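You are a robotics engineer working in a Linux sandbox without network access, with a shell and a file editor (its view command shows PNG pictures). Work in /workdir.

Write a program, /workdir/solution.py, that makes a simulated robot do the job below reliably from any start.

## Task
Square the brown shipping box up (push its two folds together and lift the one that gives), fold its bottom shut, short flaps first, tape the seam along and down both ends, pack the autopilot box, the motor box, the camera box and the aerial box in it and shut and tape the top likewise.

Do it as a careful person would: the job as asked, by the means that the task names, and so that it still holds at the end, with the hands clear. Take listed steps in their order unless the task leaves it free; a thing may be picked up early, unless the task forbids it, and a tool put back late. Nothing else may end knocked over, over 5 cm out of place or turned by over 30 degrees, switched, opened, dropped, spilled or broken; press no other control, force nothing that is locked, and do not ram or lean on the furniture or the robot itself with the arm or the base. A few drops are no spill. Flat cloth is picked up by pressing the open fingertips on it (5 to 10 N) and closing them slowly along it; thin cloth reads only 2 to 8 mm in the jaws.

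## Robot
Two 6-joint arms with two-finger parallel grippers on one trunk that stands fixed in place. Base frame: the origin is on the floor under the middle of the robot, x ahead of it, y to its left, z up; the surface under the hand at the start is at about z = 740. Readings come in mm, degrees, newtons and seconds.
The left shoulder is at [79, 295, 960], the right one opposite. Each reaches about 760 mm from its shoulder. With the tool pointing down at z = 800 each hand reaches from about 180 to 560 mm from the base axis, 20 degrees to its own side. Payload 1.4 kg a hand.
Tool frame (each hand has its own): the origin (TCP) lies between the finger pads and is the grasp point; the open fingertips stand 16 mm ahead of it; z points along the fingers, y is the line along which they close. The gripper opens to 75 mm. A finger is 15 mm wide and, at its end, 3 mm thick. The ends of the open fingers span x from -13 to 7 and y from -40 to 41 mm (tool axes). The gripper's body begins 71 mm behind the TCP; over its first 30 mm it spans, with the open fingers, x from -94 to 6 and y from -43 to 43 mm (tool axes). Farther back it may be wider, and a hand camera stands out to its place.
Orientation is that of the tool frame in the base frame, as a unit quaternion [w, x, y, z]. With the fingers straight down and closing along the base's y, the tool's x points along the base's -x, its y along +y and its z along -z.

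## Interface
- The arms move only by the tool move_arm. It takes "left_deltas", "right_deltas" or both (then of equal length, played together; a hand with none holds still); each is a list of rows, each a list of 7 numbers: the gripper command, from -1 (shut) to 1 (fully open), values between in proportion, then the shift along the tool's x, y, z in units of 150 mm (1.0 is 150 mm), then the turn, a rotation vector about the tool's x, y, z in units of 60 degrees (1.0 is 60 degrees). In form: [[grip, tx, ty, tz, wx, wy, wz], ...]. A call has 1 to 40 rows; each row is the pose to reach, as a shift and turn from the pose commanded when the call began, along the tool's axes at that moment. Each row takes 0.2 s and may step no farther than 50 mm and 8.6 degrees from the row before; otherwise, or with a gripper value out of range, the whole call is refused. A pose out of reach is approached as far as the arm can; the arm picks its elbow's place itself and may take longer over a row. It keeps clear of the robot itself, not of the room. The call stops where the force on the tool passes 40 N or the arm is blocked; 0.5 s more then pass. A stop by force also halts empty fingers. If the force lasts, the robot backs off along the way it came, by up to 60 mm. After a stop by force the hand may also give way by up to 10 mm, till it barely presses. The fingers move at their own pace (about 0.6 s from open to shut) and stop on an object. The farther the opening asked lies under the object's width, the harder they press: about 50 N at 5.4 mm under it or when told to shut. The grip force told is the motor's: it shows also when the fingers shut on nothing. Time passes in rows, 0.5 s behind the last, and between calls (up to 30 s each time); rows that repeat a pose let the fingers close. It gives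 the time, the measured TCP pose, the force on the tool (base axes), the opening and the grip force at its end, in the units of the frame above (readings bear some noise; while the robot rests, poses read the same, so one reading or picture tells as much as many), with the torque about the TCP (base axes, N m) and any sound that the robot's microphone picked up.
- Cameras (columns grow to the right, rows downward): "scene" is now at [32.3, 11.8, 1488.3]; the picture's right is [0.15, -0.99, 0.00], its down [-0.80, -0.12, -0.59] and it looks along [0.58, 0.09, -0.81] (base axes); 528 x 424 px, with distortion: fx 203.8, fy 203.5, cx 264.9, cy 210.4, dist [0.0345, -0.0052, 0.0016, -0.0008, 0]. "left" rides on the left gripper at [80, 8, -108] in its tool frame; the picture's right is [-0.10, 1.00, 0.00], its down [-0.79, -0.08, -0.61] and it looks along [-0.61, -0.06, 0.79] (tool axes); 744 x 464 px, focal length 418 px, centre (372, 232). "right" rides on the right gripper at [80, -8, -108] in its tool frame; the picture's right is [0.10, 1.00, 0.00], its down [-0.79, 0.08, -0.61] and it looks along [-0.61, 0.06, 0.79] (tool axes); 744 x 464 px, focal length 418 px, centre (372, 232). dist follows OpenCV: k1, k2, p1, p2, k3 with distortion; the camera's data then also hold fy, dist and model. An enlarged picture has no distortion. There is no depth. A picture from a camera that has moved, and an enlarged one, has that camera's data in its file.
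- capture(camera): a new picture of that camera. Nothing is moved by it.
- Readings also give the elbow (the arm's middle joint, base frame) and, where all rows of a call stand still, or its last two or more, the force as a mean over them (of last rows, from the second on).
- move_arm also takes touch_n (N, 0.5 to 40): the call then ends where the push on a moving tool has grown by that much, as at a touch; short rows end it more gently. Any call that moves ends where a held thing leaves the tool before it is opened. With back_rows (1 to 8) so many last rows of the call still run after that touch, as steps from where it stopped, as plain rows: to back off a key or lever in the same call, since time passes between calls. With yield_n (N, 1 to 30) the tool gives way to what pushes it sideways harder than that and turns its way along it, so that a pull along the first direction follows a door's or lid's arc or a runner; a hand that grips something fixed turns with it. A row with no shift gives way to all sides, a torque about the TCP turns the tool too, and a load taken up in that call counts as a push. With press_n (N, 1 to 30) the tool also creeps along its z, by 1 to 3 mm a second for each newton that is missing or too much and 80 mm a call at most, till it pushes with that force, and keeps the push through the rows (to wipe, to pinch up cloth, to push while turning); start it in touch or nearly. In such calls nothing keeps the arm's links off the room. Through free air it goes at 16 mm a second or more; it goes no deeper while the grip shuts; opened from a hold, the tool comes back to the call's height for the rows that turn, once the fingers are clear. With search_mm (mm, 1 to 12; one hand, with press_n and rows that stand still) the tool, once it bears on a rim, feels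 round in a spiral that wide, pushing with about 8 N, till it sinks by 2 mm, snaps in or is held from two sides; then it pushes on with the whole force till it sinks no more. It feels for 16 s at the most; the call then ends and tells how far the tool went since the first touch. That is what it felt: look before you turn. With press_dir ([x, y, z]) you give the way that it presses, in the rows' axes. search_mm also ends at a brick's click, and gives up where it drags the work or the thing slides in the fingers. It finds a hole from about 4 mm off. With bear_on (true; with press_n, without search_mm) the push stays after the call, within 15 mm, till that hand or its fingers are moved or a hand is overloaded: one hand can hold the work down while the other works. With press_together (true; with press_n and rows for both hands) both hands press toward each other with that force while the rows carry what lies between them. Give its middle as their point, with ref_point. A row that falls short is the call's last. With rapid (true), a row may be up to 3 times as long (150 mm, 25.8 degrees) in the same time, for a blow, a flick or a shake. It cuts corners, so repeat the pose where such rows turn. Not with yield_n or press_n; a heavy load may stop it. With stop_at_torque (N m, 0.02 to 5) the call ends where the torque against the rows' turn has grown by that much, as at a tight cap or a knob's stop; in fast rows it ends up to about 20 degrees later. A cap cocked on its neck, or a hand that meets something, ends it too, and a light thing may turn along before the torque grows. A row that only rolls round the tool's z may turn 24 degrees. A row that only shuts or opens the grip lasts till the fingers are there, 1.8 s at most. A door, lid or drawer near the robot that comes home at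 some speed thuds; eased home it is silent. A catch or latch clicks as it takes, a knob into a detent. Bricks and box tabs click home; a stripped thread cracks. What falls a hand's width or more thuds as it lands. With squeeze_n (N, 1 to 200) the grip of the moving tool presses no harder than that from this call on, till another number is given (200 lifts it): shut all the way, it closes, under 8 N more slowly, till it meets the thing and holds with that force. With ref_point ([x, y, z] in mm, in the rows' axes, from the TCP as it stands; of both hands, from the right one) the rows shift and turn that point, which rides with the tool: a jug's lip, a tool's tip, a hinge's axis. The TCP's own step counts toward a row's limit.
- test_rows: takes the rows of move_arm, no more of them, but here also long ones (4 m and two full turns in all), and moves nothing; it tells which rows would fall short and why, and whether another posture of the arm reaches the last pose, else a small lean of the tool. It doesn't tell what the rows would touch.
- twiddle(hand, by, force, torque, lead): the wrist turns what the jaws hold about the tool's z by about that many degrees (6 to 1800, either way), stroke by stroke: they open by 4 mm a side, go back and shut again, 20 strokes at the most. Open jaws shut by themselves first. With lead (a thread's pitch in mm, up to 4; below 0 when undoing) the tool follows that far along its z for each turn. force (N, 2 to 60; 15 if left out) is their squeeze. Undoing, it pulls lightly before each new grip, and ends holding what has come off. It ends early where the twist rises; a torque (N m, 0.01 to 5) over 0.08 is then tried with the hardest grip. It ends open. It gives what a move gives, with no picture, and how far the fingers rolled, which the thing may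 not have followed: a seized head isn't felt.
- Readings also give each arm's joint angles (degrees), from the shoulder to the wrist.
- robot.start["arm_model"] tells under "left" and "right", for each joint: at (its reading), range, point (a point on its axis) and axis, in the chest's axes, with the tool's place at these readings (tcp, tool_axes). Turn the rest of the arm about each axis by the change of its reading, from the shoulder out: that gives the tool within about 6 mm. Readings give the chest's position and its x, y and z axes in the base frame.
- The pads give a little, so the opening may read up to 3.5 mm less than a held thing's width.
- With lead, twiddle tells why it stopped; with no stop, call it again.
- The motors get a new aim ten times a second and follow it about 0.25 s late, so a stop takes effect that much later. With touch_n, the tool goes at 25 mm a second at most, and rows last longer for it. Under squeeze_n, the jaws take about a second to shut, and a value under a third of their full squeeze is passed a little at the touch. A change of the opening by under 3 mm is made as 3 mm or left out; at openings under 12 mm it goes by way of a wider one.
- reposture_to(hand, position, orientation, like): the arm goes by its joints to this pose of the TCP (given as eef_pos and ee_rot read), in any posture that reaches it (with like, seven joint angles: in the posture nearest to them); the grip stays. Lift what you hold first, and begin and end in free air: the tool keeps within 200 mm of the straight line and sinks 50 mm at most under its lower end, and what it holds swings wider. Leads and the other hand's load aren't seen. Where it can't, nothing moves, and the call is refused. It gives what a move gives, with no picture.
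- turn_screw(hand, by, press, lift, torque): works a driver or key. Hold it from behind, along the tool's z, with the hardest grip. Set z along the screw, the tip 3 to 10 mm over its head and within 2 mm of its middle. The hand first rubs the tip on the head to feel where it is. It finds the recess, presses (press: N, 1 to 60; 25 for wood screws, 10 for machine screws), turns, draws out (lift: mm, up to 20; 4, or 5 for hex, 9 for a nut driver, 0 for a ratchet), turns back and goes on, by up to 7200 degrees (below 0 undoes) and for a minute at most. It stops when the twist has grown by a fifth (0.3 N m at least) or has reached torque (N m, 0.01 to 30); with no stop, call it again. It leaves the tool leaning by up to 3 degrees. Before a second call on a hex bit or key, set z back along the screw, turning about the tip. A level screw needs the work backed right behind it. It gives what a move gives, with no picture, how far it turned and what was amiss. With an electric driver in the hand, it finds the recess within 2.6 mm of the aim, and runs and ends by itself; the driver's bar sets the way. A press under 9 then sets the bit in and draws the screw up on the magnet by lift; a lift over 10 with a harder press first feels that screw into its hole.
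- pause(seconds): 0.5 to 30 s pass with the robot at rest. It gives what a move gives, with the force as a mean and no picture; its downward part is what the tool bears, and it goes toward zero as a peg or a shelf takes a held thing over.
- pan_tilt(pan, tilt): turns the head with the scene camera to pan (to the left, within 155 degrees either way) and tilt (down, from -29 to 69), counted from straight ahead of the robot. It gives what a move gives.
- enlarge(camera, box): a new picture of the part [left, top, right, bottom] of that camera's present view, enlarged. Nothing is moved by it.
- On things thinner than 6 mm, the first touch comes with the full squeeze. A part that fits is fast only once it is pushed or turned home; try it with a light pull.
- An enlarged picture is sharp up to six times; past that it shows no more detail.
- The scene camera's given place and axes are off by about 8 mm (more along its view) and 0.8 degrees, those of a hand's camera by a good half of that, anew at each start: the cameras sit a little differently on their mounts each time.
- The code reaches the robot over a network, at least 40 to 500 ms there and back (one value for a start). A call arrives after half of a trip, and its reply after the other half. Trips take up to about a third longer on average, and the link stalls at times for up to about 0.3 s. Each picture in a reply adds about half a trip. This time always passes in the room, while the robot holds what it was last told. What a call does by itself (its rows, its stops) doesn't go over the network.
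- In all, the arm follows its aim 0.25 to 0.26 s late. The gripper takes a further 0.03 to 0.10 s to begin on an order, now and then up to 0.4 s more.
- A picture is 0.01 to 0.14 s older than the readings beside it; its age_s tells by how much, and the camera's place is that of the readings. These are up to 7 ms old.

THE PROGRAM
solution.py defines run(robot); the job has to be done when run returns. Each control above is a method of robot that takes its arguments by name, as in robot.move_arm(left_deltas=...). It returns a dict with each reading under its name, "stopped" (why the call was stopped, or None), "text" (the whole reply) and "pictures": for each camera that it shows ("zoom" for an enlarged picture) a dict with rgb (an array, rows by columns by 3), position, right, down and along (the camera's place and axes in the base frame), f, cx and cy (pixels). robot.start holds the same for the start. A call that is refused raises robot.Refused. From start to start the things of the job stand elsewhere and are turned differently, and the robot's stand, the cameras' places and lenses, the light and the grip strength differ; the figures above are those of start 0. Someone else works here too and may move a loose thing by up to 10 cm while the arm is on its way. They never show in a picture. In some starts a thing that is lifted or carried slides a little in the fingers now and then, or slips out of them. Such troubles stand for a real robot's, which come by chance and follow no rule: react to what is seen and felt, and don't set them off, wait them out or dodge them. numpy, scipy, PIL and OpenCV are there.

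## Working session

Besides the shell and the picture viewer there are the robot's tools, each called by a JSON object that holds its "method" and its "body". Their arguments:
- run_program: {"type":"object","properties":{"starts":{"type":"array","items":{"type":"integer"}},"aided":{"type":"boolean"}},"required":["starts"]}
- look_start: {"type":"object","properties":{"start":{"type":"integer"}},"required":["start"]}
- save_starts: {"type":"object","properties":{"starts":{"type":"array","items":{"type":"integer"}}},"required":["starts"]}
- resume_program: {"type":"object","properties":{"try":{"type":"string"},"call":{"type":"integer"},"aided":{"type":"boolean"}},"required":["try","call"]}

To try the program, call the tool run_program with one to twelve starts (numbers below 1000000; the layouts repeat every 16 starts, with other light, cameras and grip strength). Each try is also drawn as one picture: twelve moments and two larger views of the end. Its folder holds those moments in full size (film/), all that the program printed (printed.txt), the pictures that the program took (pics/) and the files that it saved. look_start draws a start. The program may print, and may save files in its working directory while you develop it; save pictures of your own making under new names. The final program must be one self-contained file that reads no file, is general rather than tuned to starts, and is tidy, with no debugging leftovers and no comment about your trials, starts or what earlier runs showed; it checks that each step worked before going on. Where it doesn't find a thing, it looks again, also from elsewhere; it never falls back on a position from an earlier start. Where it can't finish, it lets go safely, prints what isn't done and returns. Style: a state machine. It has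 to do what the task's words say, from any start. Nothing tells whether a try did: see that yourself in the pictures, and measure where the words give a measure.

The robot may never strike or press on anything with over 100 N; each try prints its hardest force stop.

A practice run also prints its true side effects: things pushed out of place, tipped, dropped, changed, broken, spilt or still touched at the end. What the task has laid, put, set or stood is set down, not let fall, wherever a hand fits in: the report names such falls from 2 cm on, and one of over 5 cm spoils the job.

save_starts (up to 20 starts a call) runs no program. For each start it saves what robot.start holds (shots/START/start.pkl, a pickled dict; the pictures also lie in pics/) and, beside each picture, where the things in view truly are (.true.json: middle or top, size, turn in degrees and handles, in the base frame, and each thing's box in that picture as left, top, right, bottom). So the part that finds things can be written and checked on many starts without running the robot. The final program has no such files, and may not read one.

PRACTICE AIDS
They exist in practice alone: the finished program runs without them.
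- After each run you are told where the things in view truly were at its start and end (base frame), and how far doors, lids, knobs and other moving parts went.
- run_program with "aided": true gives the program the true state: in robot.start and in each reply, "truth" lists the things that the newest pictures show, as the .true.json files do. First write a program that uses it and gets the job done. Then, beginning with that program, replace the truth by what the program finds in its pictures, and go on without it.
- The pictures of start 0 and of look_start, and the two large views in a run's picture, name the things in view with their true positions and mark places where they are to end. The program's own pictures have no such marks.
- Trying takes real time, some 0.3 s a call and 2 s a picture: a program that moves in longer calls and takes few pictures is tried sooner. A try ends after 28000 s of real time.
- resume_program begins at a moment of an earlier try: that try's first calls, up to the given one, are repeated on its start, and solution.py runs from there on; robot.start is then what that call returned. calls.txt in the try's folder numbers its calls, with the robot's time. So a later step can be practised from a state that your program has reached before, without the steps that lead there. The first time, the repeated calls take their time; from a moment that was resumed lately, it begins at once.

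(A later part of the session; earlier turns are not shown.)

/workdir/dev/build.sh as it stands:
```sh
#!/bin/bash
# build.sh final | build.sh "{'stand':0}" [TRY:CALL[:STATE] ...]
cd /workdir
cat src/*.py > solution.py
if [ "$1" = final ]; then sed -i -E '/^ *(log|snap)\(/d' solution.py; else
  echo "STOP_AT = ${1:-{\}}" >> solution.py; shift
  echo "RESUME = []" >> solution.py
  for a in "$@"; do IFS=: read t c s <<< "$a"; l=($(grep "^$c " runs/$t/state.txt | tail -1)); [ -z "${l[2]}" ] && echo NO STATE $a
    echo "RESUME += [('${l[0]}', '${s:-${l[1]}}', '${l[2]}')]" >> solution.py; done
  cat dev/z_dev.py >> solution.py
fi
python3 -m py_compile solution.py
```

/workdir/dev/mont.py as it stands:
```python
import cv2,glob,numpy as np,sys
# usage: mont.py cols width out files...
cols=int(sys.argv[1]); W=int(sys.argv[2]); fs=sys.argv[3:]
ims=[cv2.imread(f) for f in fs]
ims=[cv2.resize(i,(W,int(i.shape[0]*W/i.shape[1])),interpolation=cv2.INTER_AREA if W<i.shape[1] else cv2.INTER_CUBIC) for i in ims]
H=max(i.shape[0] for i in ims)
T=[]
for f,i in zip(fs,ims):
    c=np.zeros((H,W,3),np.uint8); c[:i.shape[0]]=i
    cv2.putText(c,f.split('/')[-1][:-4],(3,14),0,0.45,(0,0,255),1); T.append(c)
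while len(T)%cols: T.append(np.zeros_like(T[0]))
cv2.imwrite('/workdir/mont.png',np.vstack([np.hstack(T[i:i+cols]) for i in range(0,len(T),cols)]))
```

```bash
cd /workdir; f=""; for d in runs/122_start*; do f="$f $(ls $d/pics/*zoom*.png | sort -V | tail -1)"; done; python3 dev/mont.py 6 320 $f; cp mont.png mont_a.png; f=""; for d in runs/122_start*; do f="$f $(ls $d/film/*.png | sort -V | head -1) $(ls $d/film/*.png | sort -V | tail -1)"; done; python3 - $f <<'EOF'
import sys
from PIL import Image, ImageDraw
fs=sys.argv[1:]; W,H=320,215
m=Image.new('RGB',(W*6,H*4))
for i,f in enumerate(fs):
    im=Image.open(f).convert('RGB'); w,h=im.size
    im=im.crop((int(w*.12),int(h*.17),int(w*.88),int(h*.80))).resize((W,H)); ImageDraw.Draw(im).text((3,3),f.split('/')[1][4:]+' '+f.split('/')[-1],fill='red')
    m.paste(im,(i%6*W,i//6*H))
m.save('/workdir/mont_b.png')
EOF
cmp solution.py runs/122_start600/solution.py && echo "solution.py is the tested file"; sed -n '/def pack(self)/,/def finish/p' solution.py
```

```text
solution.py is the tested file
    def pack(self):
        """Puts the next small box in, or brings it nearer to that. One that cannot be got at waits till last."""
        if not self.loose:
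            return 'short_flaps'
        item = self.loose[0]
        self.park()
        astray = not self.locate(self.box).near(self.packing, 24, 7)
        if item.doubt and self.fallen_in(item):
            print('the %s box has fallen into the shipping box' % item.name)
            self.loose.remove(item)
            self.heap = max(self.heap, item.form[2])
            return 'pack'
        grasp = self.packing_grasp(item, self.locate(item), self.blocks(item))
        keep_off = [self.box.block(), self.box.block(self.packing)]
        if astray and self.packing_grasp(item, item.place, []):
            self.slide(self.packing)
        elif grasp and item.misses < 2 and not item.tipped():
            self.insert(item, grasp)
        elif not (self.shift(item, keep_off, True) or self.make_room(item, keep_off, True) or self.uncover(item) or self.fetch(item)):
            self.loose.append(self.loose.pop(0))
            raise Trouble('the %s box cannot be reached' % item.name)
        return 'pack'

    def insert(self, item, grasp):
        """Carries a small box in, and sets it on the floor, or on one that has fallen in."""
        h, rig, place = self.left, self.rig, self.box.place
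        self.pick(item, grasp)
        u, v, tilt, side, along = PACKING[item.name]
        u, v = (u, v) - np.sign((u, v)) * NUDGES[item.jams % len(NUDGES)]

        def over(share, up):
            turn = place.R @ rx(side * share)
            middle = place.at(u - 8 * np.sign(u) * (1 - share), v * share, 2 * CARD + up + item.form[1] / 2 * abs(sin(side * share)))
            return Aim(middle - shift + turn @ (along, 0, grasp.point[2]), turn @ lean(0, max(tilt, (up - 140) / 3)), SHUT)

        shift = np.zeros(3)
        self.approach(self.box, {h: over(0.3, 195)})
        rig.settle(h)
        shift = self.sight_held(item, grasp)
        way = [over(0.3, 188), over(0.45, 125), over(1, 58)]
        try:
            rig.do(*(Leg({h: aim}, step=18) for aim in way))
            rig.settle(h, tries=1)
            rig.go(Leg({h: over(1, 14)}, step=12), Leg({h: over(1, -3)}, step=6))
            if not grasp.holds(h) or h.p[2] > over(1, 15 + self.heap).p[2]:
                item.jams += 1
                raise Trouble('the %s box does not get to the floor' % item.name)
        except Trouble:
            self.relax()
            rig.go(*(Leg({h: aim}, step=15) for aim in way[::-1] if aim.p[2] > h.aim.p[2] or aim is way[0]))
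            raise
        h.bear()
        self.held, wide = None, gap(grasp.width + 9)
        self.loose.remove(item)
        rig.do(Leg({h: Aim(grip=wide)}, rows=3), Leg({h: over(1, 42 + self.heap).shifted(0, wide)}, step=12),
               Leg({h: over(0.4, 110).shifted(0, gap(20))}, step=20), {h: over(0.3, 190).shifted(0, gap(20))}, squeeze_n=FIRM)

    def finish(self):
```

View /workdir/mont_a.png

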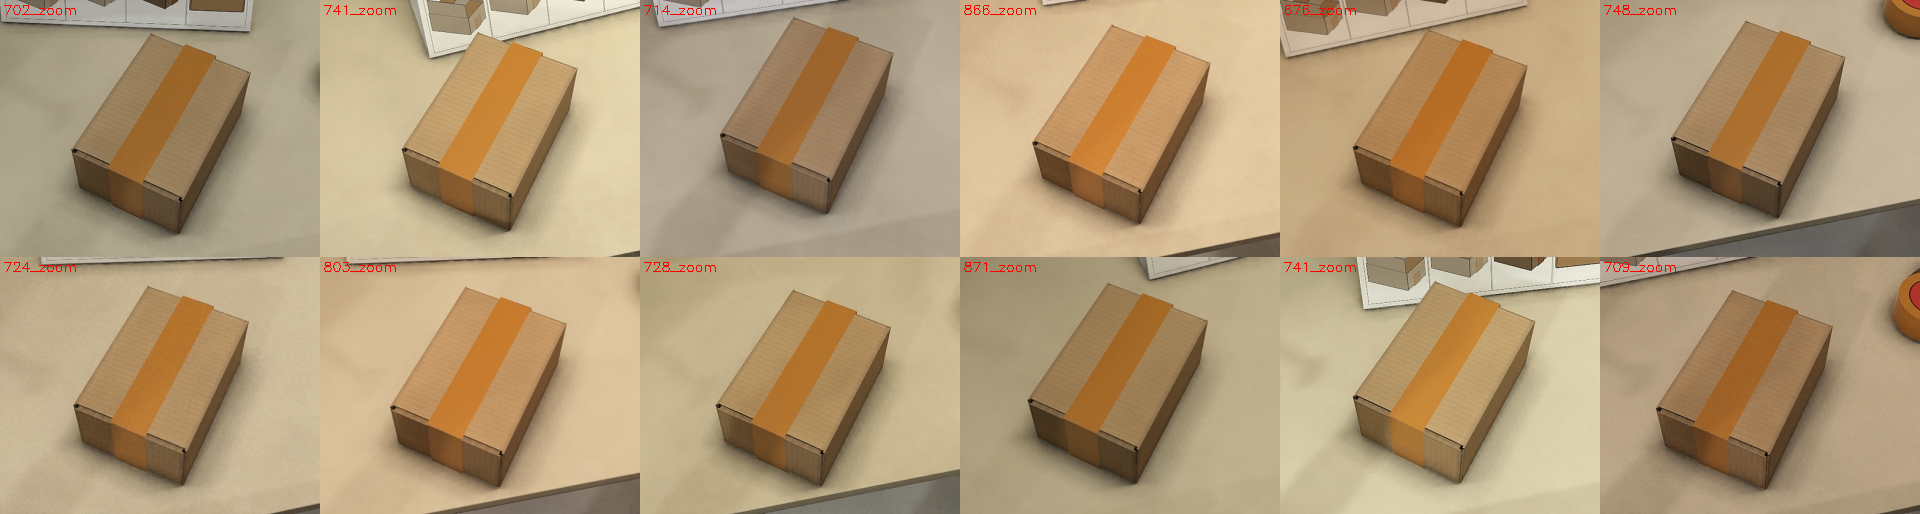

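View /workdir/mont_b.png

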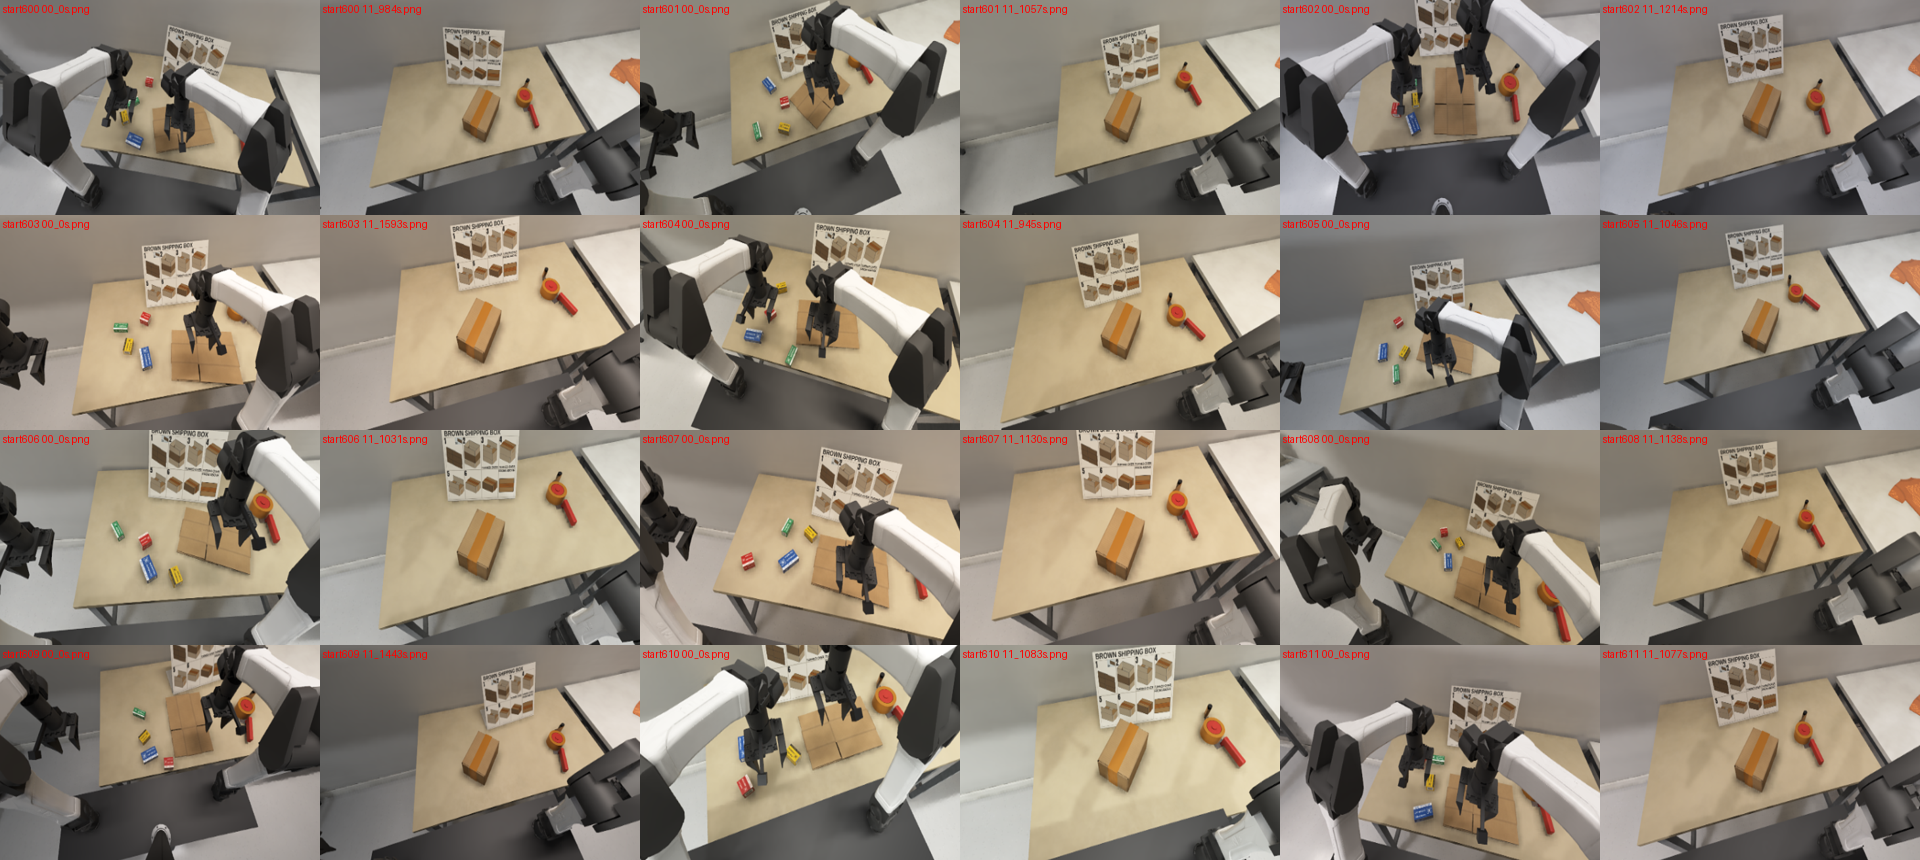

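```bash
cd /workdir; dev/build.sh "{'ready_gun':13,'swivel':4,'hold':2,'turn':0,'!':3}" 117_start563:245:ready_gun && cat dev/extra_563.py >> solution.py && python3 -m py_compile solution.py && echo built
```

```text
built
```

{"method": "resume_program", "body": {"try": "116_start563", "call": 356, "aided": true}}

```text
start 563: the program ran to its end; ended at 1159 s after 213 calls; force stops 0; side effects: none; picture: runs/123_start563/film.png
truly, at the start (base frame, mm): brown shipping box middle [433.0, -65.0, 742.0], turned -90.0 degrees; autopilot box middle [334.0, 151.0, 755.0], turned 113.0 degrees; brown shipping box inside top [389.0, -65.0, 818.0], turned -90.0 degrees; motor box middle [576.0, 229.0, 760.0], turned 79.0 degrees; camera box middle [478.0, 144.0, 757.0], turned 5.0 degrees; aerial box middle [615.0, 132.0, 755.0], turned -86.0 degrees; brown shipping box front bottom flap middle [344.0, -65.0, 742.0], turned to 0.0 degrees (shut 90.0, open 0.0); brown shipping box left bottom flap middle [348.0, -29.0, 748.0], turned to 0.0 degrees (shut 90.0, open 0.0); brown shipping box back bottom flap middle [344.0, -215.0, 751.0], turned to 0.0 degrees (shut 90.0, open 0.0); brown shipping box left wall middle [433.0, -29.0, 748.0], turned to 2.0 degrees (shut 90.0, open 0.0); brown shipping box back wall middle [433.0, -214.0, 751.0], turned to 178.0 degrees (shut 90.0, open 0.0); brown shipping box front top flap middle [522.0, -65.0, 742.0], turned to 0.0 degrees (shut 90.0, open 0.0); brown shipping box left top flap middle [518.0, -29.0, 748.0], turned to 0.0 degrees (shut 90.0, open 0.0); brown shipping box back top flap middle [522.0, -214.0, 751.0], turned to 0.0 degrees (shut 90.0, open 0.0); red tape gun middle [525.0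, -443.0, 769.0], turned 4.0 degrees
truly, at the end (base frame, mm): brown shipping box middle [385.0, -100.0, 866.0], turned -40.0 degrees; autopilot box middle [351.0, 256.0, 755.0], turned -90.0 degrees; brown shipping box inside top [434.0, -42.0, 911.0], turned -40.0 degrees; motor box middle [576.0, 229.0, 760.0], turned 79.0 degrees; camera box middle [341.0, 349.0, 757.0], turned -90.0 degrees; aerial box middle [439.0, 264.0, 755.0], turned 90.0 degrees; red tape gun middle [477.0, -434.0, 769.0], turned 52.0 degrees; brown shipping box front bottom flap middle [410.0, -71.0, 917.0], turned to 90.1 degrees (shut 90.0, open 0.0); brown shipping box right bottom flap middle [494.0, -90.0, 913.0], turned to 90.2 degrees (shut 90.0, open 0.0); brown shipping box right wall middle [522.0, -116.0, 866.0], turned to 87.5 degrees (shut 90.0, open 0.0); brown shipping box front top flap middle [387.0, -98.0, 778.0], turned to 3.7 degrees (shut 90.0, open 0.0); brown shipping box left wall middle [351.0, 29.0, 866.0], turned to 87.5 degrees (shut 90.0, open 0.0); brown shipping box left bottom flap middle [379.0, 3.0, 912.0], turned to 91.2 degrees (shut 90.0, open 0.0); brown shipping box back bottom flap middle [464.0, -16.0, 917.0], turned to 90.3 degrees (shut 90.0, open 0.0)
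truly, parts that move: brown shipping box front bottom flap turns from 90 (shut) to 0 (open) degrees: 0 at the start, 0 to 90.4 on the way, 90.1 at the end; brown shipping box left bottom flap turns from 90 (shut) to 0 (open) degrees: 0 at the start, 0 to 91.3 on the way, 91.2 at the end; brown shipping box back bottom flap turns from 90 (shut) to 0 (open) degrees: 0 at the start, 0 to 90.4 on the way, 90.3 at the end; brown shipping box left wall turns from 90 (shut) to 0 (open) degrees: 2 at the start, 2 to 87.5 on the way, 87.5 at the end; brown shipping box back wall turns from 90 (shut) to 0 (open) degrees: 178 at the start, 92.5 to 178 on the way, 92.5 at the end; brown shipping box front top flap turns from 90 (shut) to 0 (open) degrees: 0 at the start, 0 to 3.7 on the way, 3.7 at the end; brown shipping box left top flap turns from 90 (shut) to 0 (open) degrees: 0 at the start, 0 to 0 on the way, -0 at the end; brown shipping box back top flap turns from 90 (shut) to 0 (open) degrees: 0 at the start, -0.1 to 1.2 on the way, -0.1 at the end
```

```bash
cd /workdir; cp bak/solution_122.py solution.py; cmp solution.py runs/122_start611/solution.py && echo restored; d=$(ls -d runs/123_*); grep "^==\|^!!\|taped" $d/log.txt | cut -c1-90 | tr '\n' ';'; echo; grep -c tow_gun $d/log.txt; grep -c '!rip' $d/log.txt; python3 dev/mont.py 1 600 $(ls $d/pics/*zoom*.png | sort -V | tail -1)
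```

```text
restored
== ready_gun #250 t746;== ready_gun #257 t768;== ready_gun #270 t802;== ready_gun #278 t824;== ready_gun #285 t847;== ready_gun #292 t867;== ready_gun #312 t916;== ready_gun #324 t947;== swivel #326 t950;== hold #326 t950; taped 000000000000000000010000000000000000000000000000000;== tape #343 t976;== tape_seam #377 t1039;== tape_end #427 t1101;== check_tape #450 t1138; taped 999999999999999999999999999999999999999999999999999;== stop before turn #458 t1158;== end #458 t1158;
2
18
```

View /workdir/mont.png

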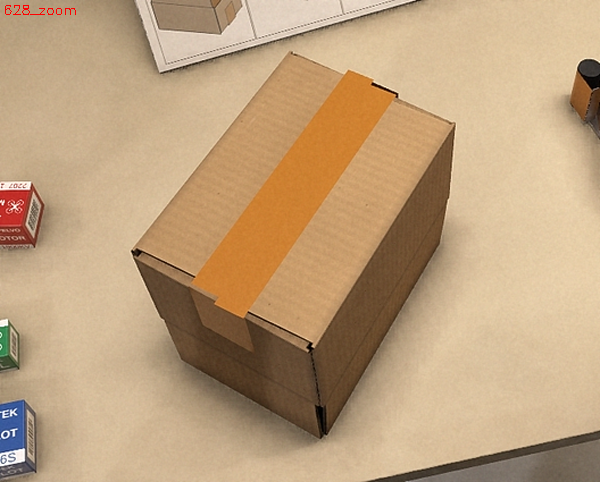

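```bash
cd /workdir; cmp solution.py runs/122_start600/solution.py && echo "identical to the validated file"; python3 -m py_compile solution.py && wc -l solution.py; grep -nE "open\(|pickle|json|truth|DEV|STOP_AT|[Tt]rial run|start [0-9]" solution.py; grep -nE "^(import|from) " solution.py; cat runs/122_start*/printed.txt | cut -c1-90
```

```text
identical to the validated file
2155 solution.py
2:import re
3:from collections import Counter
4:from contextlib import suppress
5:from copy import copy
6:from functools import partial
7:from itertools import islice, product
9:import cv2
10:import numpy as np
11:from scipy.optimize import least_squares
12:from scipy.spatial.transform import Rotation as Rot
clear: the motor box is no longer where it was
clear: a move was stopped: stopped in row 3 (left hand): the held thing left the tool; the
pack: the autopilot box is no longer where it was
pack: the autopilot box does not get to the floor
tape: the tape does not reach down the far wall
pack: a move was stopped: stopped in row 3 (left hand): the held thing left the tool; the 
clear: a move was stopped: stopped in row 3 (left hand): the held thing left the tool; the
pack: the camera box is no longer where it was
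clear: the camera box was missed
pack: the autopilot box does not get to the floor
clear: the motor box is no longer where it was
```

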